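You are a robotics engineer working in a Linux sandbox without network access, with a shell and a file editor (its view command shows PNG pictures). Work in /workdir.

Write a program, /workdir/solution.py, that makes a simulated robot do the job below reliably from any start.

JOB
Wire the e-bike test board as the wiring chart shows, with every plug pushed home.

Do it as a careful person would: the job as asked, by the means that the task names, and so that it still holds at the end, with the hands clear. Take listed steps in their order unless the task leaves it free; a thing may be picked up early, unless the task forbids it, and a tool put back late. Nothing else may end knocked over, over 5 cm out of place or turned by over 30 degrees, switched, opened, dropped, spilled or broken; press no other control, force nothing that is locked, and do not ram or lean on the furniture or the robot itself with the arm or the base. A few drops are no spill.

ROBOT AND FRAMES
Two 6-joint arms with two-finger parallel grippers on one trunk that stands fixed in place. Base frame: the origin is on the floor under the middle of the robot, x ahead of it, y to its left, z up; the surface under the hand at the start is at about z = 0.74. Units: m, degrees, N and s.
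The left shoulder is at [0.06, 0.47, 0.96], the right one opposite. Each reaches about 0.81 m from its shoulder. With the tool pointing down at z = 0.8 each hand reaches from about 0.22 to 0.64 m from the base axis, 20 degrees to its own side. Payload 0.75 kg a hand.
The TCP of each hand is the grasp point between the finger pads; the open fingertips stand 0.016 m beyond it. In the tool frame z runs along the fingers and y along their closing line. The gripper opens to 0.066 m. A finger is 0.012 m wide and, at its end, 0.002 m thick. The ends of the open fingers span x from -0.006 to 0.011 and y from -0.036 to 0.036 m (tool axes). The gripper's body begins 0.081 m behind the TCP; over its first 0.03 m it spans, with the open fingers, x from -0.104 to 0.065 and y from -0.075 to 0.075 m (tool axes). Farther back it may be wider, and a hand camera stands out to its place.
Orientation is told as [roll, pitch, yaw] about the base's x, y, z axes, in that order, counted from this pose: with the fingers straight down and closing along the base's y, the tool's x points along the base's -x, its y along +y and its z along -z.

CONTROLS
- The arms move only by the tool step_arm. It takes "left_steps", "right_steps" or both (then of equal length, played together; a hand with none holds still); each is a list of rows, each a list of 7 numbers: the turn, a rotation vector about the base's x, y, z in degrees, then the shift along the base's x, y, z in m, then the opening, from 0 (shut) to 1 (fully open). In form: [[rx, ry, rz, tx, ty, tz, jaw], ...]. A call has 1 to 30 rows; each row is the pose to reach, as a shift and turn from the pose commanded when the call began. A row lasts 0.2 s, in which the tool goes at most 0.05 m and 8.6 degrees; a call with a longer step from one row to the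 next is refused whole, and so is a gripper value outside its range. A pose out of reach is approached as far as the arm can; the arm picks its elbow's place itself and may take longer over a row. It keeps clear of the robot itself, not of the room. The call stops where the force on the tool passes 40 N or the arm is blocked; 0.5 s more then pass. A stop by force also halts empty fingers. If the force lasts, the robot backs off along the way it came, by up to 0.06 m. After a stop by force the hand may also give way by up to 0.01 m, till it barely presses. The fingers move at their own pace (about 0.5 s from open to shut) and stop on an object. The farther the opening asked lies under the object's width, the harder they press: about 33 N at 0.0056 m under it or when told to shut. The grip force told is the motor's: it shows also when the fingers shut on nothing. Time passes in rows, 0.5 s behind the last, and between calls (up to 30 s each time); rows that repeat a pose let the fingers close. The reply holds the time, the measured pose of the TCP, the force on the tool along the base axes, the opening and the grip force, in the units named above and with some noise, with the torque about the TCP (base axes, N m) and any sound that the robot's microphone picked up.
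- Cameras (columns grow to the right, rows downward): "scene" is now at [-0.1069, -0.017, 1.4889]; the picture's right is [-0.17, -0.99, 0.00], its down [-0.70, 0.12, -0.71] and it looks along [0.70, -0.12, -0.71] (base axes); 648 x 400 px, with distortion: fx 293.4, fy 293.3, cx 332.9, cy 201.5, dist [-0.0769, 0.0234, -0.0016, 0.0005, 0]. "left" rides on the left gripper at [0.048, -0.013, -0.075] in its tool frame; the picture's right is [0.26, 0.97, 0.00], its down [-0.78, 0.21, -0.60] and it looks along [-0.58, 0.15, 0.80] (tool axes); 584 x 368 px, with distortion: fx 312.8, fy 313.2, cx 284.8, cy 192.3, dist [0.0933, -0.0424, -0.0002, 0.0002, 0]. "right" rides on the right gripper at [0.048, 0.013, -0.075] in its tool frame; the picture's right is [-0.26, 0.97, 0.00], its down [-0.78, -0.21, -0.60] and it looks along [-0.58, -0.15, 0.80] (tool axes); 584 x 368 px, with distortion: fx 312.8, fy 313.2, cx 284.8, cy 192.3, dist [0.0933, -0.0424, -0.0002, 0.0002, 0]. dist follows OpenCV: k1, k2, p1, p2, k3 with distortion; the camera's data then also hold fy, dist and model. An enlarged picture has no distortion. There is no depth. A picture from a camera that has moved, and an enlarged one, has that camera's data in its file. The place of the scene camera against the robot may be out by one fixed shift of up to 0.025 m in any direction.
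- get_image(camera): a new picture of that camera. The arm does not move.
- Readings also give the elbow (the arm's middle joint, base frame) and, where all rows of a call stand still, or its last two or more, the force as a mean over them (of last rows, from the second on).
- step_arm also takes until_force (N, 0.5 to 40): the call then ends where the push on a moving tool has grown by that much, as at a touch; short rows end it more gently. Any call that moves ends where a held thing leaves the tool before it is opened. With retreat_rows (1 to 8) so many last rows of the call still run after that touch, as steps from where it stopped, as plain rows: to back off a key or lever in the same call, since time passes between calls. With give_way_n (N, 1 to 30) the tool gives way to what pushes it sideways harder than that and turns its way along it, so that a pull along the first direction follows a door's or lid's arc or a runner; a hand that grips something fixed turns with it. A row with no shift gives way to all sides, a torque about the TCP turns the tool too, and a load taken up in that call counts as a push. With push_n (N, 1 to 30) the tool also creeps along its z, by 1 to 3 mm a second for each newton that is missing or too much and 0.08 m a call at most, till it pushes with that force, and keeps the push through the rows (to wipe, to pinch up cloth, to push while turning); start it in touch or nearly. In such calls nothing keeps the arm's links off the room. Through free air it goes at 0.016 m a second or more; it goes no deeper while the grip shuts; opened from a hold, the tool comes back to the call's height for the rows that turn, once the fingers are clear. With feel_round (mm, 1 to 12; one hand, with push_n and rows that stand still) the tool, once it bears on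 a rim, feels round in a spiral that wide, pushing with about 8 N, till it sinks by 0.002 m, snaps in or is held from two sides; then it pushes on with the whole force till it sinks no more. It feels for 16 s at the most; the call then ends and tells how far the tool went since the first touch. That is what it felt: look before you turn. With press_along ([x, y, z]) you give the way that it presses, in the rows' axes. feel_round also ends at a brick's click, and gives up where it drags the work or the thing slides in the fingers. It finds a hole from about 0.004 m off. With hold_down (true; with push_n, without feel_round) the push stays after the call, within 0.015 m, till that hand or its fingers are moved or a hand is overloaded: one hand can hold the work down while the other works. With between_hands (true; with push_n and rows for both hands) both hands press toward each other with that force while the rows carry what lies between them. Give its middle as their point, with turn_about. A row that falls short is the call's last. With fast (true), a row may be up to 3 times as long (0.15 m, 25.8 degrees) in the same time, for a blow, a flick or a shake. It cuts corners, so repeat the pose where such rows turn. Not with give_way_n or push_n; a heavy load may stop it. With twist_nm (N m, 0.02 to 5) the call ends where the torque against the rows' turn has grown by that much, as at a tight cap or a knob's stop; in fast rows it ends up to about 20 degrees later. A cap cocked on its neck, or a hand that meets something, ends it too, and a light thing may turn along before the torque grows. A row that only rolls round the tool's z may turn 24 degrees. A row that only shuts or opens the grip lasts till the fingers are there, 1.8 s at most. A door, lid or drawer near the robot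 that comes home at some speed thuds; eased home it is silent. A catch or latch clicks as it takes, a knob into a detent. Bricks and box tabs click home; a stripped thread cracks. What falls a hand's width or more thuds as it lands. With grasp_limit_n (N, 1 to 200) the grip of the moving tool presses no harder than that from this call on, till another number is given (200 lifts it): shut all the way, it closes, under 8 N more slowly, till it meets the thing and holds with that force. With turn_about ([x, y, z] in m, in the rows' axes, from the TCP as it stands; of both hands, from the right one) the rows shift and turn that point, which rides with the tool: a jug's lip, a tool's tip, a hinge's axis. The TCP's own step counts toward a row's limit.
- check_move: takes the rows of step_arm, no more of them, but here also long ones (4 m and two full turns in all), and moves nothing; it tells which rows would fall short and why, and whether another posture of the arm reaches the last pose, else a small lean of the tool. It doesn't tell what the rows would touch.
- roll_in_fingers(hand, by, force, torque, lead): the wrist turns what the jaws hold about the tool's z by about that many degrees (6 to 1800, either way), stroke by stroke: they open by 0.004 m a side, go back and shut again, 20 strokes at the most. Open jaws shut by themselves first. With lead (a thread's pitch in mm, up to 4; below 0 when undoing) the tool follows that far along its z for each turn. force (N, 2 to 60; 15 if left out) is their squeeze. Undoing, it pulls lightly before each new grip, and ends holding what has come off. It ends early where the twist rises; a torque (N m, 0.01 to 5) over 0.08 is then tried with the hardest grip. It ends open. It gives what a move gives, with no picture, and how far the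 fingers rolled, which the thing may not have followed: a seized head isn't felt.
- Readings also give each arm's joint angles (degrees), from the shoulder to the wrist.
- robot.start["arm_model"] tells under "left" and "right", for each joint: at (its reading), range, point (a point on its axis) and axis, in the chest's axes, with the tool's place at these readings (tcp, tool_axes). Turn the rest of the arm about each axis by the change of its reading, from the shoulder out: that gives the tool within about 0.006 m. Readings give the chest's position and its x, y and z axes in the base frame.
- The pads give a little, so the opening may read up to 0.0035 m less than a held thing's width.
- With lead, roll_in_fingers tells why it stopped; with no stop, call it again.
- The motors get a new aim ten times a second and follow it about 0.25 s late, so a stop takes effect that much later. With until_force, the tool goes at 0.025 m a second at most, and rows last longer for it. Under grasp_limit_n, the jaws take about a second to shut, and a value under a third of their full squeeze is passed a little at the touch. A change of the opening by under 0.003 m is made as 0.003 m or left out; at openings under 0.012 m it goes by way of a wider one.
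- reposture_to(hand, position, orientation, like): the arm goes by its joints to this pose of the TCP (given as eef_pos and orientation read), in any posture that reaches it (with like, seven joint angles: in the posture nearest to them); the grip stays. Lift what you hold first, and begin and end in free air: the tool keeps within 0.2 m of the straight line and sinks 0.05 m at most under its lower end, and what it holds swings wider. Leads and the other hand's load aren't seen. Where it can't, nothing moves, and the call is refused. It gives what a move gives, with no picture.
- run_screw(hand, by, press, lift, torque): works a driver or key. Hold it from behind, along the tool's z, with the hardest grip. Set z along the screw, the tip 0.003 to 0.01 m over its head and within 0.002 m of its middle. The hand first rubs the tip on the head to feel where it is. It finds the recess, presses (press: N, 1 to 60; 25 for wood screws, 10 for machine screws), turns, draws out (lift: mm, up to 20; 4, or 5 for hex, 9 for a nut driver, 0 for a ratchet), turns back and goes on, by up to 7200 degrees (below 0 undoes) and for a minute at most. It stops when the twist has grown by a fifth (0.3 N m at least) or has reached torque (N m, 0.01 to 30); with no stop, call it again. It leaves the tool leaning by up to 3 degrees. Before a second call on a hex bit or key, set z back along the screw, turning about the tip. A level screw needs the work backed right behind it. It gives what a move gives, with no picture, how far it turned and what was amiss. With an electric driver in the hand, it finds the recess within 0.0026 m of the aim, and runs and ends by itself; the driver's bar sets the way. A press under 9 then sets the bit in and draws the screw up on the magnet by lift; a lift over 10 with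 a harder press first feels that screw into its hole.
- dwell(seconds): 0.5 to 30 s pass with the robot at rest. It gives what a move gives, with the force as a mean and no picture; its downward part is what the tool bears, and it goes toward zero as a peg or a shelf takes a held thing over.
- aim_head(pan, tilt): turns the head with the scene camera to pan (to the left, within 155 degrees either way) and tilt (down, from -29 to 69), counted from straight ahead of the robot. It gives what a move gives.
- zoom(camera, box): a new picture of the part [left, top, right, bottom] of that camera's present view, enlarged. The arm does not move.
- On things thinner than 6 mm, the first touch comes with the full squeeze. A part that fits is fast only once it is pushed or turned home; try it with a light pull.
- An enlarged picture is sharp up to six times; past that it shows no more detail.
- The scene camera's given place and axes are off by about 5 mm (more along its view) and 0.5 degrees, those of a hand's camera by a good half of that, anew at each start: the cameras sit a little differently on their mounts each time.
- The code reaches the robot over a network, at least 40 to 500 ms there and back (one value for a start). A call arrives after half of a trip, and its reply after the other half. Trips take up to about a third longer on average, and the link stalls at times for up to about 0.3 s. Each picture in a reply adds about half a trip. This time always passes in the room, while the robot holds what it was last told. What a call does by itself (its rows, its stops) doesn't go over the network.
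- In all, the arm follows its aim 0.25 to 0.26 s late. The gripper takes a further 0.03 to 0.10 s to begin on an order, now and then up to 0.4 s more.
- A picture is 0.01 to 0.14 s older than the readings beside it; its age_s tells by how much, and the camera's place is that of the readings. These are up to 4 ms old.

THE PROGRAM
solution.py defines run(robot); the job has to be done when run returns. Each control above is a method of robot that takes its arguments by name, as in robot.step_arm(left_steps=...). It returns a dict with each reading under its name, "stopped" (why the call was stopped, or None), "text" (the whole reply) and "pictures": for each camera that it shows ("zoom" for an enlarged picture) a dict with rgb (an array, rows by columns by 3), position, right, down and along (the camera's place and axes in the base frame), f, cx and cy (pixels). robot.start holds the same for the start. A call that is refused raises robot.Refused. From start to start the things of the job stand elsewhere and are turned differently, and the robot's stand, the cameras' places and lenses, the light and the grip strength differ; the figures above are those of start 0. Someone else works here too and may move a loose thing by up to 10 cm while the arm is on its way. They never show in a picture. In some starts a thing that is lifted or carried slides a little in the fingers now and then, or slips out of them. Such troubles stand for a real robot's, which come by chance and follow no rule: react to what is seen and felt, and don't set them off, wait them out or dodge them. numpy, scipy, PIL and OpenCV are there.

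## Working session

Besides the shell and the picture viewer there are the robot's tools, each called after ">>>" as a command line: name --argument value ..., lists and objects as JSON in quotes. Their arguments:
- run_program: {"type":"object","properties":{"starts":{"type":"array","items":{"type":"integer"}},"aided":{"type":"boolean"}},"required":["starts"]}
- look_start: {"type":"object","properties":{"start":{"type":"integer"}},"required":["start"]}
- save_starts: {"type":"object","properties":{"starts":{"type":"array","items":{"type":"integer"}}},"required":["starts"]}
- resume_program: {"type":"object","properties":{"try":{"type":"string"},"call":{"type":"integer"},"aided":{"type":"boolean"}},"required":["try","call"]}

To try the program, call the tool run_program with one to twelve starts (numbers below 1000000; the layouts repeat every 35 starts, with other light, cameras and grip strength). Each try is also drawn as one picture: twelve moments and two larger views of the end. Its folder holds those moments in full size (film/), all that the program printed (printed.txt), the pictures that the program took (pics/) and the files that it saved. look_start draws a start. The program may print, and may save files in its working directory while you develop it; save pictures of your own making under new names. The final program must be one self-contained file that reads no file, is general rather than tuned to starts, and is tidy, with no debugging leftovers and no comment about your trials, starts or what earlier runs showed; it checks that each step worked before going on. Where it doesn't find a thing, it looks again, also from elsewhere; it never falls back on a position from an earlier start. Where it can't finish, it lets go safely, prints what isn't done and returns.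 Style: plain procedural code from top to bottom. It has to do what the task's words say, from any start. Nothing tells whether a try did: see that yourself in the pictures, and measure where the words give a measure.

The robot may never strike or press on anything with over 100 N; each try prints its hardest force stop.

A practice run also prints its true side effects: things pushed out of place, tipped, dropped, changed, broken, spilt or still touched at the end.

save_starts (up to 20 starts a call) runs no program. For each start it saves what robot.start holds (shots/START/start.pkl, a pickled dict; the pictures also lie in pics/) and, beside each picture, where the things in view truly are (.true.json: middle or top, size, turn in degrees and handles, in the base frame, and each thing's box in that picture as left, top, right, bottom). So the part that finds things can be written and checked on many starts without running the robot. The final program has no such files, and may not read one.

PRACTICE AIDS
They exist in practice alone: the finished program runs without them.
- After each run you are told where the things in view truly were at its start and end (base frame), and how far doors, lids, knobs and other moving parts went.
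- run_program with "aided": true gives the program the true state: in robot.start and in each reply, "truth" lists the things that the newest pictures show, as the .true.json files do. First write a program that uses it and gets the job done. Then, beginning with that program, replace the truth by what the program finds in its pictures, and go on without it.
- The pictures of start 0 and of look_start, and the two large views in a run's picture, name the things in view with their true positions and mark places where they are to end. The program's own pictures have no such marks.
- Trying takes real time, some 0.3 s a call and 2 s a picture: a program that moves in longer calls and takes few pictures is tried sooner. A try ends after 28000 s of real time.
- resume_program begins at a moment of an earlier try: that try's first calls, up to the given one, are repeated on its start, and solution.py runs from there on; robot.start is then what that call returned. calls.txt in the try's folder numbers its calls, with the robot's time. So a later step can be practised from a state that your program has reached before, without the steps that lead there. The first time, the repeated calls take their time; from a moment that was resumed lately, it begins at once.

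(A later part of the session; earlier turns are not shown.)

```bash
cd /workdir && cat src/10_head.py src/20_geometry.py src/30_arms.py
```

```text
"""Wire the e-bike test board as its chart shows, with every plug pushed home.

The head camera finds the board and the leads. Each plug is then picked up and
brought to its socket under the hand's own camera, which measures both the plug
in the fingers and the socket, and is pushed home, tugged and looked at.

Poses are 4 x 4 matrices. Lengths are in metres and angles in radians.
"""
import itertools

import cv2
import numpy as np
from scipy import ndimage

MM = 0.001
DEG = np.pi / 180
X, Y, Z = np.eye(3)
HANDS = ("left", "right")

# The board. Its frame lies in the mouth of socket 3: x into the board, y to the left, z up.
TABLE_Z = 0.74
SOCKET_HEIGHT = 0.034
BOARD_FRONT = -0.005
TABLE_EDGE = -0.256
TABLE_HALF_WIDTH = 0.6
SOCKET_Y = {"1": 0.076, "2": 0.038, "3": 0.0, "4": -0.038, "5": -0.076,
            "battery": 0.300, "lamp": 0.180, "display": -0.165, "throttle": -0.245, "motor": -0.330}
WIDE_SOCKETS = ("2", "5", "battery", "motor")
TRAVEL_Z = 0.90

# What stands on the table, as blocks: the front's x, the first and last y, and the top's z.
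BLOCKS = np.array([(BOARD_FRONT, -0.46, 0.44, -0.022), (0, -0.099, 0.099, 0.021), (0, 0.26, 0.405, 0.041),
                   (0.03, 0.125, 0.235, 0.096), (0.03, -0.42, -0.115, 0.09), (0.19, -0.25, 0.25, 0.23)]
                  + [(0, y - 0.025, y + 0.025, 0.021) for name, y in SOCKET_Y.items() if not name.isdigit()])

# The wiring chart: the two sockets that each lead joins.
CHART = {"green": ("1", "display"), "red": ("2", "battery"), "yellow": ("3", "throttle"),
         "white": ("4", "lamp"), "blue": ("5", "motor")}

# A plug. Its frame lies on its axis where the pin leaves the body, with x toward the tip.
THIN = dict(radius=0.0065, body=0.0291, bevel=0.00055, heel=0.0050, pin=0.010, pin_radius=0.0035,
            boot=0.010, boot_radius=0.0045, boot_end=0.0032, cable=0.0025)
THICK = dict(radius=0.0080, body=0.0291, bevel=0.00055, heel=0.0065, pin=0.012, pin_radius=0.0050,
             boot=0.010, boot_radius=0.0045, boot_end=0.0032, cable=0.0025)
RIB_HEIGHT = 0.0003
BOOT_END = -0.039
GRIP_BEHIND = 0.014
CABLE_LENGTH = 0.345
SHAPE = {"green": THIN, "red": THICK, "yellow": THIN, "white": THIN, "blue": THICK}

# Weights of red, green and blue that make each thing stand out from what is round it.
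GREY = (0.33, 0.34, 0.33)
WOOD = (1.0, 0.0, -1.0)
TINT = {"green": (-0.6, 1.0, -0.4), "red": (1.0, -0.6, -0.4), "yellow": (0.45, 0.55, -1.0),
        "white": GREY, "blue": (-0.7, -0.3, 1.0)}

# The gripper. A finger's points are in the tool frame, with y counted from its pad.
FULL_OPENING = 0.066
TIP_FRONT = np.array([-1.0, -0.3, 14.8]) * MM
TIP_REAR = np.array([8.5, -0.3, 14.8]) * MM
TIP_THICKNESS = 0.003
FRONT_EDGE = np.array([-0.357, 0.098, -1.0])
REAR_EDGE = np.array([0.207, 0.409, -1.0])
FINGER_ROOT = np.array([[21, 6, -37], [21, 30, -37], [27, 8, -50], [27, 45, -50],
                        [20, 10, -65], [20, 45, -65], [-19, 6, -36], [-19, 25, -36],
                        [-29, 9, -65], [-29, 45, -65]]) * MM
BODY_SPAN = np.array([(-104, 65), (-75, 75), (-111, -81)]) * MM
CAMERA_PLACE = np.array([48.0, 12.5, -75.0]) * MM

# The hand's outermost points, and the x that the robot keeps them ahead of, for its own body's sake.
HAND_EXTREMES = np.array([(65, 0, -81), (65, 0, -111), (0, 82, -81), (0, -82, -81), (0, 82, -111), (0, -82, -111),
                          (45, 50, -111), (45, -50, -111), (-104, 0, -81), (-104, 0, -111)]) * MM
ROBOT_FRONT = 0.176


# ---------------------------------------------------------------- geometry

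def turn(vector):
    return cv2.Rodrigues(np.array(vector, float))[0]


def turn_vector(rotation):
    return cv2.Rodrigues(np.ascontiguousarray(rotation))[0].ravel()


def unit(vectors):
    return vectors / (np.linalg.norm(vectors, axis=-1, keepdims=True) + 1e-12)


def pose_of(rotation=np.eye(3), place=(0, 0, 0)):
    pose = np.eye(4)
    pose[:3, :3] = rotation
    pose[:3, 3] = place
    return pose


def inverse(pose):
    return pose_of(pose[:3, :3].T, -pose[:3, :3].T @ pose[:3, 3])


def carried(pose, points):
    return np.asarray(points) @ pose[:3, :3].T + pose[:3, 3]


def nudged(pose, shift, spin=(0, 0, 0)):
    """The pose shifted, and turned about its own origin, along the outer axes."""
    return pose_of(turn(spin) @ pose[:3, :3], pose[:3, 3] + shift)


def gap_between(start, end):
    return np.r_[end[:3, 3] - start[:3, 3], turn_vector(end[:3, :3] @ start[:3, :3].T)]


def heading(pose):
    return np.arctan2(pose[1, 0], pose[0, 0])


def wrapped(angle):
    return (angle + np.pi) % (2 * np.pi) - np.pi


def distance_to_segment(points, start, end):
    along = np.clip((points - start) @ (end - start) / ((end - start) @ (end - start) + 1e-12), 0, 1)
    return np.linalg.norm(points - start - along[..., None] * (end - start), axis=-1)


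# ---------------------------------------------------------------- the arms

JOINTS = [0, 1, 3, 4, 5, 6]
HAND_DOWN = np.diag([-1.0, 1.0, -1.0])
OUT_OF_REACH = "out of reach"

# How far a joint's order has to lead it before friction lets it move.
FRICTION = np.array([0.33, 0.65, 0.45, 0.2, 0.25, 0.3]) * DEG
MOST_SAG = np.array([0.5, 1.0, 1.0, 1.5, 1.2, 1.5]) * DEG
STIFFNESS = np.array([85.0, 270.0, 270.0, 50.0, 50.0, 20.0])

# What the readings get wrong, by its usual size: the joints' zeros, the arm's place against the
# head camera, the sag of three joints, and a remainder that holds only near the present pose.
ERROR_SIZE = np.r_[np.array([1.5, 1.5, 1.5, 3, 3, 3]) * DEG, 0.02, 0.015, 0.003,
                   np.full(3, 3 * DEG), np.full(3, 0.0012), np.full(3, 0.35 * DEG)]
LOCAL = slice(12, 18)
USUAL_LEVERS = np.array([0, 0.45, 0.28, 0, 0, 0])


def read_pose(reply, hand):
    roll, pitch, yaw = np.radians(reply[hand + "_orientation"])
    return pose_of(turn(Z * yaw) @ turn(Y * pitch) @ turn(X * roll) @ HAND_DOWN, reply[hand + "_eef_pos"])


def chain(arm, joints):
    """The tool's pose, and the joints' axes and places, at these joint angles."""
    rotation, shift = np.eye(3), np.zeros(3)
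    axes, places = np.empty((6, 3)), np.empty((6, 3))
    for i, change in enumerate(joints - arm["rest_joints"]):
        axis, place = arm["axes"][i], arm["places"][i]
        axes[i], places[i] = rotation @ axis, rotation @ place + shift
        rotation = rotation @ turn(axis * change)
        shift = places[i] - rotation @ place
    return pose_of(rotation, shift) @ arm["rest_pose"], axes, places


def jacobian(arm, joints):
    pose, axes, places = chain(arm, joints)
    return np.vstack([np.cross(axes, pose[:3, 3] - places).T, axes.T])


def solve_joints(arm, pose, guess):
    joints = guess.copy()
    for _ in range(40):
        reached, axes, places = chain(arm, joints)
        gap = gap_between(reached, pose)
        if np.abs(gap).max() < 2e-6:
            break
        slope = np.vstack([np.cross(axes, reached[:3, 3] - places).T, axes.T])
        step = np.linalg.solve(slope.T @ slope + 1e-6 * np.eye(6), slope.T @ gap)
        joints += step / max(1.0, np.abs(step).max() / 0.3)
    return joints


def angle_about(axis, start, end):
    return np.arctan2(np.cross(start, end) @ axis, start @ end)


def elbow_up(arm, wrist):
    """The first three joints' angles that put the wrist here, or None where it is out of reach."""
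    shoulder, elbow, rest_wrist = arm["places"][[1, 2, 4]]
    upper, fore = np.linalg.norm(elbow - shoulder), np.linalg.norm(rest_wrist - elbow)
    angles = []
    for line in (rest_wrist - shoulder, wrist - shoulder):
        length = np.linalg.norm(line)
        if not 0.15 < length < upper + fore - 0.001:
            return None
        lift = np.arccos((upper ** 2 + length ** 2 - fore ** 2) / (2 * upper * length))
        bend = np.arccos((length ** 2 - upper ** 2 - fore ** 2) / (2 * upper * fore))
        angles.append([np.arctan2(line[1], line[0]) * arm["axes"][0, 2], -np.arcsin(line[2] / length) - lift, bend])
    return arm["rest_joints"][:3] + np.subtract(angles[1], angles[0])


def posture(arm, pose):
    """The elbow-up joint angles for a pose, in closed form, or None where it is out of reach."""
    rest, axes = arm["rest_pose"], arm["axes"]
    first = elbow_up(arm, pose[:3, 3] - pose[:3, 2] * np.linalg.norm(rest[:3, 3] - arm["places"][4]))
    if first is None:
        return None
    change = first - arm["rest_joints"][:3]
    tool = (turn(axes[0] * change[0]) @ turn(axes[1] * (change[1] + change[2]))).T @ pose[:3, :3]
    forearm = unit(arm["places"][4] - arm["places"][2])
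    roll = angle_about(axes[3], axes[4], np.cross(forearm, tool[:, 2]))
    pitch = np.arccos(np.clip(forearm @ tool[:, 2], -1, 1)) - np.arccos(forearm @ rest[:3, 2])
    tool = (turn(axes[3] * roll) @ turn(axes[4] * pitch)).T @ tool
    spin = angle_about(axes[5], rest[:3, 0], tool[:, 0])
    return np.r_[first, wrapped(arm["rest_joints"][3:] + (roll, pitch, spin))]


def make_arm(start, hand):
    model = start["arm_model"][hand]
    chest = pose_of(np.array(start["chest axes"]).T, start["chest position"])
    rest_axes = turn(turn_vector(chest[:3, :3] @ np.array(model["tool_axes"]).T @ HAND_DOWN)) @ HAND_DOWN
    arm = dict(hand=hand, side=1 if hand == "left" else -1,
               rest_joints=np.radians(model["at"])[JOINTS], limits=np.radians(model["range"])[JOINTS],
               axes=unit(np.array(model["axis"])[JOINTS] @ chest[:3, :3].T),
               places=carried(chest, np.array(model["point"])[JOINTS]),
               rest_pose=pose_of(rest_axes, carried(chest, model["tcp"])),
               errors=np.zeros(18), doubt=np.diag(ERROR_SIZE ** 2), jaw=1.0, load=None)
    arm["told_mount"] = inverse(read_pose(start, hand)) @ make_view(start["pictures"][hand])["pose"]
    arm["mount"] = pose_of(arm["told_mount"][:3, :3], CAMERA_PLACE * (1, -arm["side"], 1))
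    take_readings(arm, start)
    arm["order"] = arm["joints"].copy()
    arm["sag"] = np.zeros(6)
    arm["seen_at"] = read_pose(start, hand)
    return arm


def take_readings(arm, reply):
    hand = arm["hand"]
    arm["joints"] = solve_joints(arm, read_pose(reply, hand), np.radians(reply[hand + "_joint angles"])[JOINTS])
    arm["force"] = np.array(reply[hand + "_ft_force"])  # dev
    arm["opening"] = reply[hand + "_gripper_width"]
    arm["heard"] = str(reply.get("heard"))


def joint_errors(arm, joints, errors):
    pose, axes, places = chain(arm, joints)
    levers = -np.cross(axes, 0.6 * places[4] + 0.4 * pose[:3, 3] - places)[:, 2] - USUAL_LEVERS
    return errors[:6] + levers * np.r_[0, errors[9:11], 3 * errors[11], 3 * errors[11], 0]


def true_pose(arm, joints=None, errors=None):
    """Where the tool is believed to be when the joints read like this."""
    joints = arm["joints"] if joints is None else joints
    errors = arm["errors"] if errors is None else errors
    pose = chain(arm, joints + joint_errors(arm, joints, errors))[0]
    return nudged(pose, errors[6:9] + errors[12:15], errors[15:18])


def joints_for(arm, pose, guess):
    """The joint readings at which the tool is believed to be at this pose."""
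    errors = arm["errors"]
    plain = nudged(pose, -errors[6:9] - errors[12:15], -errors[15:18])
    actual = solve_joints(arm, plain, guess + joint_errors(arm, guess, errors))
    joints = actual - joint_errors(arm, actual - errors[:6], errors)
    return actual - joint_errors(arm, joints, errors)


def forget_local_error(arm):
    """Let the remainder of the error fade by how far the hand has gone since it last looked."""
    pose = chain(arm, arm["joints"])[0]
    gap = gap_between(arm["seen_at"], pose)
    keep = np.ones(18)
    keep[LOCAL] = np.exp(-0.01 - (np.linalg.norm(gap[:3]) + 0.2 * np.linalg.norm(gap[3:])) / 0.25)
    arm["errors"] = arm["errors"] * keep
    arm["doubt"] = arm["doubt"] * np.outer(keep, keep) + np.diag((1 - keep ** 2) * ERROR_SIZE ** 2)
    arm["seen_at"] = pose


def send(robot, arm, rows, **options):
    """One call of step_arm with these changes of pose. True if it ran to its end; else arm["stop"] tells why not."""
    rows = [[float(v) for v in (*np.degrees(gap[3:]), *gap[:3], arm["jaw"])] for gap in rows]
    try:
        reply = robot.step_arm(**{arm["hand"] + "_steps": rows}, **options)
    except robot.Refused as refusal:
        arm["stop"] = f"refused: {refusal}"
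    else:
        take_readings(arm, reply)
        arm["reply"] = reply  # dev
        arm["stop"] = reply["stopped"] or (OUT_OF_REACH if OUT_OF_REACH in reply["text"] else "")
    if arm["stop"]:
        arm["order"] = arm["joints"] + arm["sag"]
    return not arm["stop"]


def play(robot, arm, orders, **options):
    """Send a run of joint orders to the arm as rows. True if it ran to its end."""
    poses = [chain(arm, arm["order"])[0]]
    for order in orders:
        goal = chain(arm, order)[0]
        start, gap = poses[-1], gap_between(poses[-1], goal)
        count = int(max(np.linalg.norm(gap[:3]) / 0.045, np.linalg.norm(gap[3:]) / (8 * DEG))) + 1
        poses += [nudged(start, gap[:3] * k / count, gap[3:] * k / count) for k in range(1, count + 1)]
    while len(poses) > 1:
        gaps = [gap_between(poses[0], pose) for pose in poses[1:31]]
        rows = list(itertools.takewhile(lambda gap: np.linalg.norm(gap[3:]) < 150 * DEG, gaps))
        if not send(robot, arm, rows, **options):
            print(f'  {arm["hand"]} arm: {arm["stop"]}')
            return False
        poses = poses[len(rows):]
    arm["order"] = orders[-1].copy()
    return True


def drive(robot, arm, path, repeats=0, learn=1.0, **options):
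    """Follow a run of joint angles, ordering each joint ahead by its sag and its friction.

    A lead that is too large for sag means that the robot has reset its commanded pose, as after a stop.
    """
    previous, run, orders = arm["joints"], np.zeros(6), []
    for joints in path:
        step, previous = joints - previous, joints
        run = np.where(step * run < 0, step, run + step)
        orders.append(joints + arm["sag"] + FRICTION * np.clip(run / (0.3 * DEG), -1, 1))
    if not play(robot, arm, orders + orders[-1:] * repeats, **options):
        return False
    lead = orders[-1] - arm["joints"]
    seen = np.where(np.abs(run) > 0.6 * DEG, lead - FRICTION * np.sign(run),
                    np.clip(arm["sag"], lead - FRICTION, lead + FRICTION))
    sag = arm["sag"] + learn * (seen - arm["sag"])
    arm["sag"] = np.clip(sag, -MOST_SAG, MOST_SAG)
    arm["order"] = arm["order"] + arm["sag"] - sag
    return True


def hand_pose(place, yaw=0.0, tilt=0.0, roll=0.0):
    """A hand facing yaw, its fingers tilted forward from straight down, and rolled about the way it faces."""
    return pose_of(turn(Z * yaw) @ turn(X * roll) @ turn(-Y * tilt) @ HAND_DOWN, place)


def reading_posture(arm, pose):
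    """About what the joints read when the tool is truly at this pose, or None where it is out of reach."""
    joints = posture(arm, nudged(pose, -arm["errors"][6:9]))
    return None if joints is None else joints - arm["errors"][:6]


def strain(arm, pose):
    """How near a pose is to a straight elbow, a straight wrist and a joint's limit: each 1 at the most allowed."""
    joints = reading_posture(arm, pose)
    if joints is None:
        return np.full(3, np.inf)
    spare = np.minimum(joints - arm["limits"][:, 0], arm["limits"][:, 1] - joints).min()
    return np.array([(62 * DEG - joints[2]) / (24 * DEG), (28 * DEG - joints[4]) / (13 * DEG),
                     (22 * DEG - spare) / (12 * DEG)])


def within_reach(arm, pose):
    """The pose, drawn toward the middle of the arm's range as far as it takes to reach it with ease."""
    middle = np.array([0.36, 0.3 * arm["side"], pose[2, 3]])
    for share in np.linspace(0, 1, 30):
        drawn = nudged(pose, share * (middle - pose[:3, 3]))
        joints = reading_posture(arm, drawn)
        if joints is not None and joints[2] > 25 * DEG and joints[4] > 8 * DEG:
            break
    return drawn


def transit(arm, start, goal, step=0.03):
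    """Joint angles that take the wrist straight to the goal, its joints turning and the tool rising evenly."""
    wrists = [chain(arm, joints)[2][4] for joints in (start, goal)]
    tools = [chain(arm, joints)[0] for joints in (start, goal)]
    gap = gap_between(*tools)
    count = int(max(np.linalg.norm(gap[:3]) / step, np.abs(goal - start).max() / (6 * DEG),
                    np.linalg.norm(gap[3:]) / (6 * DEG))) + 1
    path = []
    for share in np.arange(1, count) / count:
        joints = start + (goal - start) * share
        wrist = wrists[0] + (wrists[1] - wrists[0]) * share
        for _ in range(3):
            first = elbow_up(arm, wrist)
            joints = joints if first is None else np.r_[first, joints[3:]]
            wrist = wrist + Z * (tools[0][2, 3] + gap[2] * share - chain(arm, joints)[0][2, 3])
        path.append(joints)
    return path + [goal]


def travel(robot, arm, poses, step=0.03, **options):
    """Go through these poses without stopping. If the arm only fell short on the way, go on to the last one."""
    for goals in (poses, poses[-1:]):
        path = [arm["joints"]]
        for pose in goals:
            pose = within_reach(arm, pose)
            path += transit(arm, path[-1], joints_for(arm, pose, reading_posture(arm, pose)), step)
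        if drive(robot, arm, path[1:], repeats=1, **options):
            return True
        if arm["stop"] != OUT_OF_REACH:
            break
    return False


def slide(robot, arm, pose, step=0.006, learn=0.0):
    """Go straight to a nearby pose in short rows."""
    return drive(robot, arm, transit(arm, arm["joints"], joints_for(arm, pose, arm["joints"]), step), learn=learn)


def lean(robot, arm, pose, force, point, rows=3):
    """Order the joints so that, with the tool at this pose, it bears on this point with this force.

    The joints are so soft that merely ordering a pose beyond the contact would push askew.
    """
    joints = joints_for(arm, pose, arm["joints"])
    torques = jacobian(arm, joints).T @ np.r_[force, np.cross(point - pose[:3, 3], force)]
    start, order = arm["order"], joints + arm["sag"] + torques / STIFFNESS
    return play(robot, arm, [start + (order - start) * k / rows for k in range(1, rows + 1)] + [order])


def run_up(robot, arm, pose, back, slack, tries=6):
    """Come to a pose from this far back, again and again until it is met within the slack.

    The joints' friction makes short corrections unreliable, but the same approach ends in the same way.
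    The slack is given along the outer axes. False if the arm was stopped.
    """
    goal = joints_for(arm, pose, arm["joints"])
    away = joints_for(arm, nudged(pose, back), goal) - goal
    away[:3] = np.where(away[:3] < 0, -1, 1) * np.maximum(np.abs(away[:3]), 0.7 * DEG)
    for attempt in range(tries):
        path = transit(arm, arm["joints"], goal + away) + [goal + away * share for share in (1, 2 / 3, 1 / 3, 0)]
        if not drive(robot, arm, path, learn=1.0 if attempt == 0 else 0.7):
            return False
        if np.linalg.norm((pose[:3, 3] - true_pose(arm)[:3, 3]) / slack) < 1 + 0.15 * attempt:
            break
    return True
```

```bash
cd /workdir && cat src/80_act.py src/90_run.py src/70_plugs.py
```

```text
# ---------------------------------------------------------------- handling the leads

CARRY_Z = TABLE_Z + 0.075
PUSH_FORCES = (12, 17, 22, 27)
SEATING_FORCE = 22
MOST_PULL = 12
ENTERED = 0.0024

# Where the tip is aimed, try by try. A soft arm lets it skid away from its own side as it touches.
SKID = 0.0003
AIM_OFFSETS = np.array([(0, 0), (0, 0), (0, 1), (0, -1), (1, 0), (-1, 0)]) * 1.2 * MM


def set_jaw(robot, arm, opening):
    arm["jaw"] = min(opening / FULL_OPENING, 1.0)
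    return play(robot, arm, [arm["order"]] * 2)


def at_height(pose, z):
    return nudged(pose, Z * (z - pose[2, 3]))


def come_over(robot, arm, hand, height):
    """Bring the empty hand from its parking place down to this height over a pose."""
    return travel(robot, arm, [at_height(hand, TRAVEL_Z), nudged(hand, Z * height)])


def rise(robot, arm, height):
    return slide(robot, arm, within_reach(arm, nudged(true_pose(arm), Z * height)), 0.012, learn=1.0)


def holds_plug(arm, colour):
    """True if the shut fingers stand at the plug's width, less what the pads give."""
    return -0.0045 < arm["opening"] - 2 * SHAPE[colour]["radius"] < 0.002


def take_hold(robot, scene, plan):
    """Look closely at the plug and close the fingers on it. True if they then stand at its width."""
    arm, plug, lean_by, grasp = plan["arm"], plan["plug"], plan["lean"], plan["grasp"]
    colour, pose = plug["colour"], scene["board"] @ plug["pose"]
    arm["jaw"] = pick_opening(colour) / FULL_OPENING
    if not come_over(robot, arm, rolled(pose, lean_by) @ grasp, 0.045):
        return False
    doubt, turn_doubt = 0.006, 8 * DEG
    for _ in range(3):
        seen = measure_lying(robot, arm, colour, pose, doubt, turn_doubt)
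        if seen is None:
            print("  the plug isn't where it was seen before")
            return False
        gap = gap_between(pose, seen)
        pose = lying_pose(np.r_[carried(seen, -GRIP_BEHIND * X), heading(seen), 0]) @ inverse(GRIP)
        hand = rolled(pose, lean_by) @ grasp
        note("lying", gap[:3] * 1e3, gap[3:] / DEG, "z", round(pose[2, 3] * 1e3, 1))
        if pose_cost(scene, arm, inverse(scene["board"]) @ hand, pick_opening(colour), plug["socket"], 0.6) == np.inf:
            print("  there is no room to grasp the plug")
            return False
        if doubt < 0.004 and np.linalg.norm(gap[:3]) < 0.003:
            break
        if not slide(robot, arm, nudged(hand, Z * 0.028), 0.012, learn=1.0):
            return False
        doubt, turn_doubt = 0.003, 4 * DEG
    up = unit(Z + rolled(pose, lean_by)[:3, 2])
    if not run_up(robot, arm, nudged(hand, up * 0.016), up * 0.02, np.array([0.0012, 0.0012, 0.001]), 4):
        return False
    if not slide(robot, arm, hand):
        return False
    note("down", gap_between(true_pose(arm), hand)[:3] * 1e3, arm["force"])
    set_jaw(robot, arm, 0)
    note("shut", arm["opening"], arm["force"])
    if not holds_plug(arm, colour):
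        print("  the fingers didn't close on the plug")
        return False
    arm["load"] = dict(colour=colour, pose=between_the_pads(inverse(true_pose(arm)) @ seen))
    return True


def between_the_pads(pose):
    """A plug's pose in the tool frame, once the fingers have centred it and turned it into their plane."""
    along = unit(pose[:3, 0] * (1, 0, 1))
    sideways = Y * np.sign(pose[1, 1])
    grip = carried(pose, -GRIP_BEHIND * X) * (1, 0, 1)
    return pose_of(np.c_[along, sideways, np.cross(along, sideways)], grip) @ inverse(GRIP)


def pick_up(robot, scene, plan):
    """Grasp the plug and lift it. True if it is then seen in the fingers, and nothing else with it."""
    arm = plan["arm"]
    if not take_hold(robot, scene, plan):
        return False
    start = true_pose(arm)
    if rise(robot, arm, 0.03):
        view = held_view(robot, arm)
        if measure_held(arm, view, 0.5) and not cable_across(arm, view):
            return True
    print("  the plug didn't come up alone")
    slide(robot, arm, nudged(start, Z * 0.002))
    let_go(robot, arm, pick_opening(plan["plug"]["colour"]))
    return False


def carry(robot, scene, arm, goal):
    """Take what the hand holds over the other leads to a place above this pose, keeping off the board."""
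    here = at_height(true_pose(arm), CARRY_Z)
    back = min(0.0, -0.075 - (inverse(scene["board"]) @ here)[0, 3])
    return travel(robot, arm, [nudged(here, scene["board"][:3, 0] * back), at_height(goal, CARRY_Z)], 0.02)


def lay_down(robot, scene, arm, place):
    """Lay the held plug on the table at this pose of the board's frame, and let go of it."""
    load = arm["load"]
    hand = within_reach(arm, nudged(scene["board"] @ place, Z * 0.001) @ inverse(load["pose"]))
    if carry(robot, scene, arm, hand):
        slide(robot, arm, nudged(hand, Z * 0.02), 0.012, learn=1.0)
        slide(robot, arm, hand, 0.006)
    note("laid", gap_between(true_pose(arm), hand)[:3] * 1e3, arm["force"])
    let_go(robot, arm, pick_opening(load["colour"]))


def let_go(robot, arm, opening):
    """Open the fingers a little, and draw the hand back along them."""
    arm["load"] = None
    set_jaw(robot, arm, opening)
    here = true_pose(arm)
    return slide(robot, arm, within_reach(arm, nudged(here, 0.04 * unit(Z - here[:3, 2]))), 0.008)


def pull_cable(robot, scene, plan):
    """Look closely at a cable, pinch it and draw it to another place, unless it turns out to be caught."""
    arm, hand, goal = plan["arm"], scene["board"] @ plan["hand"], scene["board"] @ plan["goal"]
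    arm["jaw"] = CABLE_OPENING / FULL_OPENING
    if not come_over(robot, arm, nudged(hand, -0.03 * hand[:3, 2]), 0.02):
        return
    shift = measure_cable(robot, scene, arm, plan["plug"], plan["index"])
    if shift is None:
        print("  the cable isn't made out from close by; feeling for it")
    else:
        corrected = nudged(plan["hand"], np.r_[shift[:2], max(shift[2] - 0.006, 0)])
        if pose_cost(scene, arm, corrected, CABLE_OPENING, slack=0.6) == np.inf:
            print("  there is no room to pinch the cable")
            return
        hand = scene["board"] @ corrected
    if not run_up(robot, arm, nudged(hand, Z * 0.012), Z * 0.018, np.full(3, 0.002), 3):
        return
    if not slide(robot, arm, nudged(hand, -Z * 0.004), 0.005):
        return
    touch = true_pose(arm)
    note("touch", gap_between(hand, touch)[:3] * 1e3, arm["force"])
    lean(robot, arm, touch, -Z * 1.0, touch[:3, 3], 1)
    set_jaw(robot, arm, 0)
    note("pinch", gap_between(hand, true_pose(arm))[:3] * 1e3, arm["force"], arm["opening"])
    if not 0.0004 < arm["opening"] < 0.008:
        print("  the fingers didn't close on the cable")
    elif rise(robot, arm, plan["lift"]):
        if travel(robot, arm, [nudged(goal, Z * plan["lift"])], 0.015, until_force=MOST_PULL):
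            slide(robot, arm, within_reach(arm, nudged(goal, Z * 0.01)), 0.01)
        note("pulled", arm["force"], arm["opening"], np.linalg.norm(gap_between(true_pose(arm), goal)[:2]).round(3))
    let_go(robot, arm, CABLE_OPENING)


def hand_for_tip(arm, home, depth, offset=(0, 0)):
    """The hand's pose that puts the held plug's tip this deep into a socket."""
    load = arm["load"]
    return home @ pose_of(place=(depth - SHAPE[load["colour"]]["pin"], *offset)) @ inverse(load["pose"])


def tip_in(arm, home):
    """Where the held plug's tip is, in a socket's frame."""
    load = arm["load"]
    return carried(inverse(home) @ true_pose(arm) @ load["pose"], X * SHAPE[load["colour"]]["pin"])


def enters(robot, arm, home, offset):
    """Lean the held plug's tip on the socket. True if it sinks into the mouth."""
    for force in (6, 10):
        lean(robot, arm, hand_for_tip(arm, home, 0.004, offset), home[:3, 0] * force, home[:3, 3], 2)
        note("leant", tip_in(arm, home) * 1e3, arm["force"])
        depth = tip_in(arm, home)[0]
        if not 0.0011 < depth < ENTERED:
            break
    return depth >= ENTERED


def push_home(robot, arm, home):
    """With the tip in the socket's mouth, push ever harder until it snaps in, and on to its seat; then tug at it."""
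    pin, axis, snapped = SHAPE[arm["load"]["colour"]]["pin"], home[:3, 0], False
    for force in PUSH_FORCES:
        ran = lean(robot, arm, hand_for_tip(arm, home, pin), axis * force, home[:3, 3], 2) or "blocked" in arm["stop"]
        note("push", force, tip_in(arm, home) * 1e3, arm["force"], arm["heard"])
        if not ran or snapped and force >= SEATING_FORCE:
            break
        snapped = snapped or "snap" in arm["heard"]
    here = true_pose(arm)
    for force in (0, -5):
        lean(robot, arm, here, axis * force, home[:3, 3], 2)
    depth = tip_in(arm, home)[0]
    note("tug", tip_in(arm, home) * 1e3, arm["force"])
    lean(robot, arm, true_pose(arm), axis * 1.0, home[:3, 3], 1)
    return depth > pin - 0.004


def plug_in(robot, scene, plan):
    """Bring the held plug to its socket, find the hole and push it home. True once it holds."""
    arm, colour, name = plan["arm"], plan["plug"]["colour"], plan["plug"]["socket"]
    home = scene["board"] @ rolled(home_pose(name), plan["roll"])
    back = -0.015 * home[:3, 0]
    if not carry(robot, scene, arm, hand_for_tip(arm, home, -0.04)):
        return False
    if not travel(robot, arm, [hand_for_tip(arm, home, -0.028)], 0.015):
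        return False
    before = true_pose(arm)  # dev
    fit_board_from_hand(scene, arm, hand_view(robot, arm))
    note("wide", gap_between(before, true_pose(arm))[:3] * 1e3, "joints", arm["joints"] / DEG)
    for offset in AIM_OFFSETS + (SKID * arm["side"], 0):
        if not run_up(robot, arm, hand_for_tip(arm, home, -0.014), back, np.array([0.004, 0.0015, 0.002]), 2):
            return False
        view = held_view(robot, arm)
        if not holds_plug(arm, colour) or not measure_held(arm, view, 0.6):
            print("  the plug isn't seen in the fingers")
            return False
        before = true_pose(arm)  # dev
        if fit_board_from_hand(scene, arm, view) is None:
            print("  the socket isn't made out from close by; feeling for it")
        note("close", gap_between(before, true_pose(arm))[:3] * 1e3)
        seated = inverse(scene["board"]) @ hand_for_tip(arm, home, SHAPE[colour]["pin"])
        if pose_cost(scene, arm, seated, release_opening(colour), name, slack=0.5) == np.inf:
            print("  the plug sits too awkwardly in the fingers")
            return False
        if not run_up(robot, arm, hand_for_tip(arm, home, -0.003, offset), back, np.array([0.002, 0.0004, 0.0004])):
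            return False
        note("aimed", tip_in(arm, home) * 1e3)
        if not slide(robot, arm, hand_for_tip(arm, home, 0.003, offset), 0.0025):
            return False
        note("met", tip_in(arm, home) * 1e3, arm["force"])
        if enters(robot, arm, home, offset) and push_home(robot, arm, home):
            return True
        print("  the plug didn't go home; backing out")
        lean(robot, arm, true_pose(arm), -2 * home[:3, 0], home[:3, 3], 2)
        if not slide(robot, arm, hand_for_tip(arm, home, -0.025)):
            return False
    return False


def press_again(robot, scene, plan):
    """Take hold of a plug that stands off from its socket, set it straight about its tip and push it home."""
    arm, plug = plan["arm"], plan["plug"]
    if take_hold(robot, scene, plan):
        home = scene["board"] @ rolled(home_pose(plug["socket"]), plan["roll"])
        depth = SHAPE[plug["colour"]]["pin"] + plug["pose"][0, 3]
        push_home(robot, arm, home @ pose_of(place=tip_in(arm, home) - X * depth))
    let_go(robot, arm, release_opening(plug["colour"]) + 0.002)


def carry_out(robot, scene, plan):
    """Do one planned step. It is remembered if doing it again in the same way would be of no use."""
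    arm, plug = plan["arm"], plan["plug"]
    colour, name = plug["colour"], plug["socket"]
    print(f'{plan["kind"]}: {colour} plug for socket {name}, {arm["hand"]} hand')
    note("cost %.1f" % plan["cost"], "from", plug["pose"][:2, 3] * 1e3, round(heading(plug["pose"]) / DEG),
         *(("to", plan["place"][:2, 3] * 1e3, round(heading(plan["place"]) / DEG)) if "place" in plan
           else ("tilt", round(plan["tilt"] / DEG), "roll", round(plan["roll"] / DEG))),
         "lean", round(plan.get("lean", 0) / DEG), "t", arm["reply"]["clock"])
    if plan.get("clearing"):
        note("clearing")
        scene["cleared"].append(colour)
    else:
        scene["in_hand"] = colour
    if plan["kind"] == "press":
        press_again(robot, scene, plan)
        scene["setbacks"] += [(kind, Y * SOCKET_Y[name]) for kind in ("press", (arm["hand"], plan["tilt"]))]
    elif plan["kind"] == "pull":
        pull_cable(robot, scene, plan)
        scene["setbacks"].append(("cable", plug["cable"][plan["index"]]))
    elif not pick_up(robot, scene, plan):
        scene["setbacks"].append(("plug", plug["pose"][:3, 3]))
    elif plan["kind"] == "move":
        lay_down(robot, scene, arm, plan["place"])
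        scene["setbacks"].append(("plug", plug["pose"][:3, 3]))
    elif plug_in(robot, scene, plan):
        scene["plugged"][name] = colour
        let_go(robot, arm, release_opening(colour))
    else:
        scene["setbacks"].append(((arm["hand"], plan["tilt"]), Y * SOCKET_Y[name]))
        if arm["opening"] > 0.001:
            lay_down(robot, scene, arm, free_place(scene, arm, plug))
    if arm["jaw"] == 0:
        let_go(robot, arm, pick_opening(colour))
    park(robot, arm)


# ---------------------------------------------------------------- the job

MOST_STEPS = 80


def note(*things):
    print("    ", *things)


def check_sockets(scene, sights):
    """Bring the list of plugged sockets up to date by the head camera. Gives how far each plug seen stands off."""
    gaps = {}
    for colour, names in CHART.items():
        for name in names:
            view, pose = best_sight(sights, Y * SOCKET_Y[name])
            if hole_shows(view, pose, name):
                if scene["plugged"].pop(name, None):
                    print(f"  the plug has come out of socket {name}")
                continue
            gap = seated_gap(view, pose, name, colour)
            if gap is not None and gap < SHAPE[colour]["pin"]:
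                scene["plugged"][name], gaps[name] = colour, gap
    note("gaps", {name: round(float(gaps[name]) * 1e3, 1) if name in gaps else None for name in scene["plugged"]})
    return gaps


def wire_board(robot, scene, arms):
    """Look, take the best next step, and look again. Gives the sockets whose plugs are home in the end."""
    for step in range(MOST_STEPS + 1):
        sights = head_sights(robot, scene)
        gaps = check_sockets(scene, sights)
        plan = plan_press(scene, arms, gaps)
        if plan is None and len(scene["plugged"]) < len(SOCKET_Y):
            plugs = survey(scene, sights)
            if sum(plug["seen"] for plug in plugs) + len(scene["plugged"]) < len(SOCKET_Y):  # dev
                note("seen only", [(plug["colour"], plug["socket"], plug["seen"]) for plug in plugs])
            plan = plan_next(scene, arms, plugs)
            plan = plan or plan_next(scene, arms, survey(scene, hand_sights(robot, scene, arms) + sights))
        if plan is None or step == MOST_STEPS:
            return [name for name in scene["plugged"] if gaps.get(name, 0) <= HOME_GAP]
        carry_out(robot, scene, plan)


def run(robot):
    arms = [make_arm(robot.start, hand) for hand in HANDS]
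    for arm in arms:
        park(robot, arm)
    scene = find_board(robot)
    if scene is None:
        print("Not done: the test board wasn't found.")
        return
    for arm in arms:
        calibrated = calibrate(robot, scene, arm) or calibrate(robot, scene, arm)
        park(robot, arm)
        if not calibrated:
            print(f'Not done: the {arm["hand"]} hand\'s camera doesn\'t make out the board.')
            return
    home = wire_board(robot, scene, arms)
    missing = [f"{colour} in {name}" for colour, names in CHART.items() for name in names if name not in home]
    print("Not done: " + ", ".join(missing) if missing else "All ten plugs are home.")


# ---------------------------------------------------------------- measuring plugs and cables closely

GRIP = pose_of(place=-GRIP_BEHIND * X)


def lying_pose(state):
    return pose_of(turn(Z * state[3]) @ turn(Y * state[4]), state[:3])


def fit_plug(view, to_camera, guess, outline_at, spreads, least):
    """Fit a plug's pose to a picture, from a guess and its doubt in place, heading and pitch about the grip.

    The wider doubts are tried while the fit is poor. Gives None unless enough of the outline is there.
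    """
    def posed(state):
        return guess @ GRIP @ lying_pose(state) @ inverse(GRIP)

    fits = []
    for spread in spreads:
        fit = fit_outline(view, lambda state: to_camera @ posed(state), outline_at, np.zeros(5), np.diag(spread ** 2))
        if fit is not None and fit["found"].sum() >= 16 and fit["found"].mean() >= least and fit["surprise"] < 6:
            fits.append(fit)
            if fit["found"].mean() > 0.8 and fit["surprise"] < 3:
                break
    return posed(max(fits, key=merit)["state"]) if fits else None


def plug_in_view(view, colour, hidden=None):
    return lambda pose: visible_part(view, pose, plug_outline(colour, pose), hidden)


def measure_lying(robot, arm, colour, guess, doubt, turn_doubt):
    """The pose of a plug that lies near this guess under the hand's camera, or None."""
    to_camera = inverse(true_pose(arm) @ arm["mount"])
    points = carried(guess, plug_points(SHAPE[colour]))
    points = np.vstack([points + corner * (2.5 * doubt + 0.008) for corner in (X, Y, -X, -Y)])
    view = zoom_on(robot, arm["hand"], arm["view"], carried(to_camera, points))
    spreads = np.array([(doubt, doubt, 0.0025, turn_doubt, 3 * DEG), (doubt, doubt, 0.005, turn_doubt, 9 * DEG)])
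    return fit_plug(view, inverse(camera_pose(arm, view)), guess,
                    plug_in_view(view, colour, hidden_by_fingers(view, arm)), spreads, 0.6)


def measure_cable(robot, scene, arm, plug, index):
    """How far a point of the plug's cable is from its place on the map, or None if the hand's camera doesn't see it.

    A cable that is off the table lies nearer to the head than the map has it.
    """
    cable = np.pad(plug["cable"], ((0, 0), (0, 1)), constant_values=THIN["cable"] - SOCKET_HEIGHT)
    spot, piece = cable[index], cable[max(index - 3, 1):index + 4]
    line = np.linspace(piece[:-1], piece[1:], 3, endpoint=False, axis=1).reshape(-1, 3) - spot
    along, ray = unit(line[-1] - line[0]), (head_place(scene) - spot) / (head_place(scene) - spot)[2]
    view = hand_view(robot, arm)
    hidden, to_camera = hidden_by_fingers(view, arm), inverse(camera_pose(arm, view)) @ scene["board"]

    def shifted(state):
        height, aside, slope, swing = state
        return nudged(pose_of(place=spot), ray * height + np.cross(Z, along) * aside,
                      np.cross(along, ray) * slope + Z * swing)

    fit = fit_outline(view, lambda state: to_camera @ shifted(state),
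                      lambda pose: visible_part(view, pose, cable_outline(plug["colour"], line, pose), hidden),
                      np.array([0.006, 0, 0, 0]), np.diag(np.array([0.011, 0.002, 9 * DEG, 3 * DEG]) ** 2))
    note("cable", fit and (fit["state"] * (1e3, 1e3, 1 / DEG, 1 / DEG), fit["found"].sum(), len(fit["found"]), round(fit["surprise"], 1)))
    if fit is None or fit["found"].sum() < 12 or fit["found"].mean() < 0.6 or fit["surprise"] > 4:
        return None
    return shifted(fit["state"])[:3, 3] - spot


def held_view(robot, arm):
    """An enlarged picture of the plug in the fingers and of what lies just ahead of it."""
    load = arm["load"]
    points = np.vstack([plug_points(SHAPE[load["colour"]]), [(0.04, 0.03, 0.015), (0.04, -0.03, 0.015)]])
    return zoom_on(robot, arm["hand"], arm["view"], carried(inverse(arm["mount"]) @ load["pose"], points))


def measure_held(arm, view, least):
    """Measure how the plug sits in the fingers. False if it isn't seen there."""
    load = arm["load"]

    def outline_at(pose):
        outline = visible_part(view, pose, plug_outline(load["colour"], pose))
        toward_camera = carried(arm["mount"] @ pose, outline[:, POINT])[:, 1] * np.sign(arm["mount"][1, 3])
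        by_the_pad = np.abs(outline[:, 0] + GRIP_BEHIND) < 0.012
        return outline[~by_the_pad | (toward_camera < SHAPE[load["colour"]]["radius"] - 0.0015)]

    spreads = np.array([(0.0016, 0.0005, 0.0012, 1.0 * DEG, 3 * DEG), (0.004, 0.0006, 0.0035, 1.2 * DEG, 10 * DEG)])
    pose = fit_plug(view, inverse(arm["mount"]), load["pose"], outline_at, spreads, least)
    if pose is not None:
        note("held", gap_between(np.eye(4), inverse(load["pose"] @ GRIP) @ pose @ GRIP) * np.repeat((1e3, 1 / DEG), 3))
        load["pose"] = pose
    return pose is not None


def cable_across(arm, view):
    """True if a lead of another colour lies across the plug in the fingers."""
    colour, pose = arm["load"]["colour"], inverse(arm["mount"]) @ arm["load"]["pose"]
    toward = unit(inverse(pose)[:3, 3] * (0, 1, 1))
    angles = np.linspace(-0.7, 0.7, 9)[:, None]
    ring = SHAPE[colour]["radius"] * (toward * np.cos(angles) + np.cross(X, toward) * np.sin(angles))
    rgb = sample(view["rgb"], pixels(view, carried(pose, ring + X * np.linspace(-0.027, -0.001, 27)[:, None, None])))
    hue = (rgb + 4) / (rgb + 4).max(2, keepdims=True)
    found = np.array(LABELS[1:5])[((hue[:, :, None] - HUES[1:5]) ** 2).sum(3).argmin(2)]
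    coloured = (found != colour) & (hue.min(2) < 0.55) & (rgb.max(2) > 30)
    white = (colour != "white") & (hue.min(2) > 0.85) & (rgb.min(2) > 90) & (rgb.max(2) < 245)
    note("foreign", round(coloured.mean(), 2), round(white.mean(), 2))
    return coloured.mean() > 0.08 or white.mean() > 0.15


def seated_gap(view, board_in_camera, name, colour):
    """How far the plug in a socket stands off from home, or None if no such plug is seen there."""
    spreads = np.array([(0.003, 0.001, 0.0005, 1.5 * DEG, 1.5 * DEG), (0.005, 0.001, 0.001, 3 * DEG, 4 * DEG)])
    pose = fit_plug(view, board_in_camera, home_pose(name), plug_in_view(view, colour), spreads, 0.65)
    return None if pose is None else -pose[0, 3]


def hole_shows(view, board_in_camera, name):
    """True if the socket's dark hole is seen in the middle of its bright surround."""
    brightness = []
    for radius in (0.002, 0.0085):
        ring = round_edge(Y * SOCKET_Y[name], radius, 12, 1, GREY, 0, 0)[None, :, POINT]
        brightness.append(np.median(sample(view["rgb"], pixels(view, carried(board_in_camera, ring))).max(2)))
    return brightness[0] < 0.6 * brightness[1]
```

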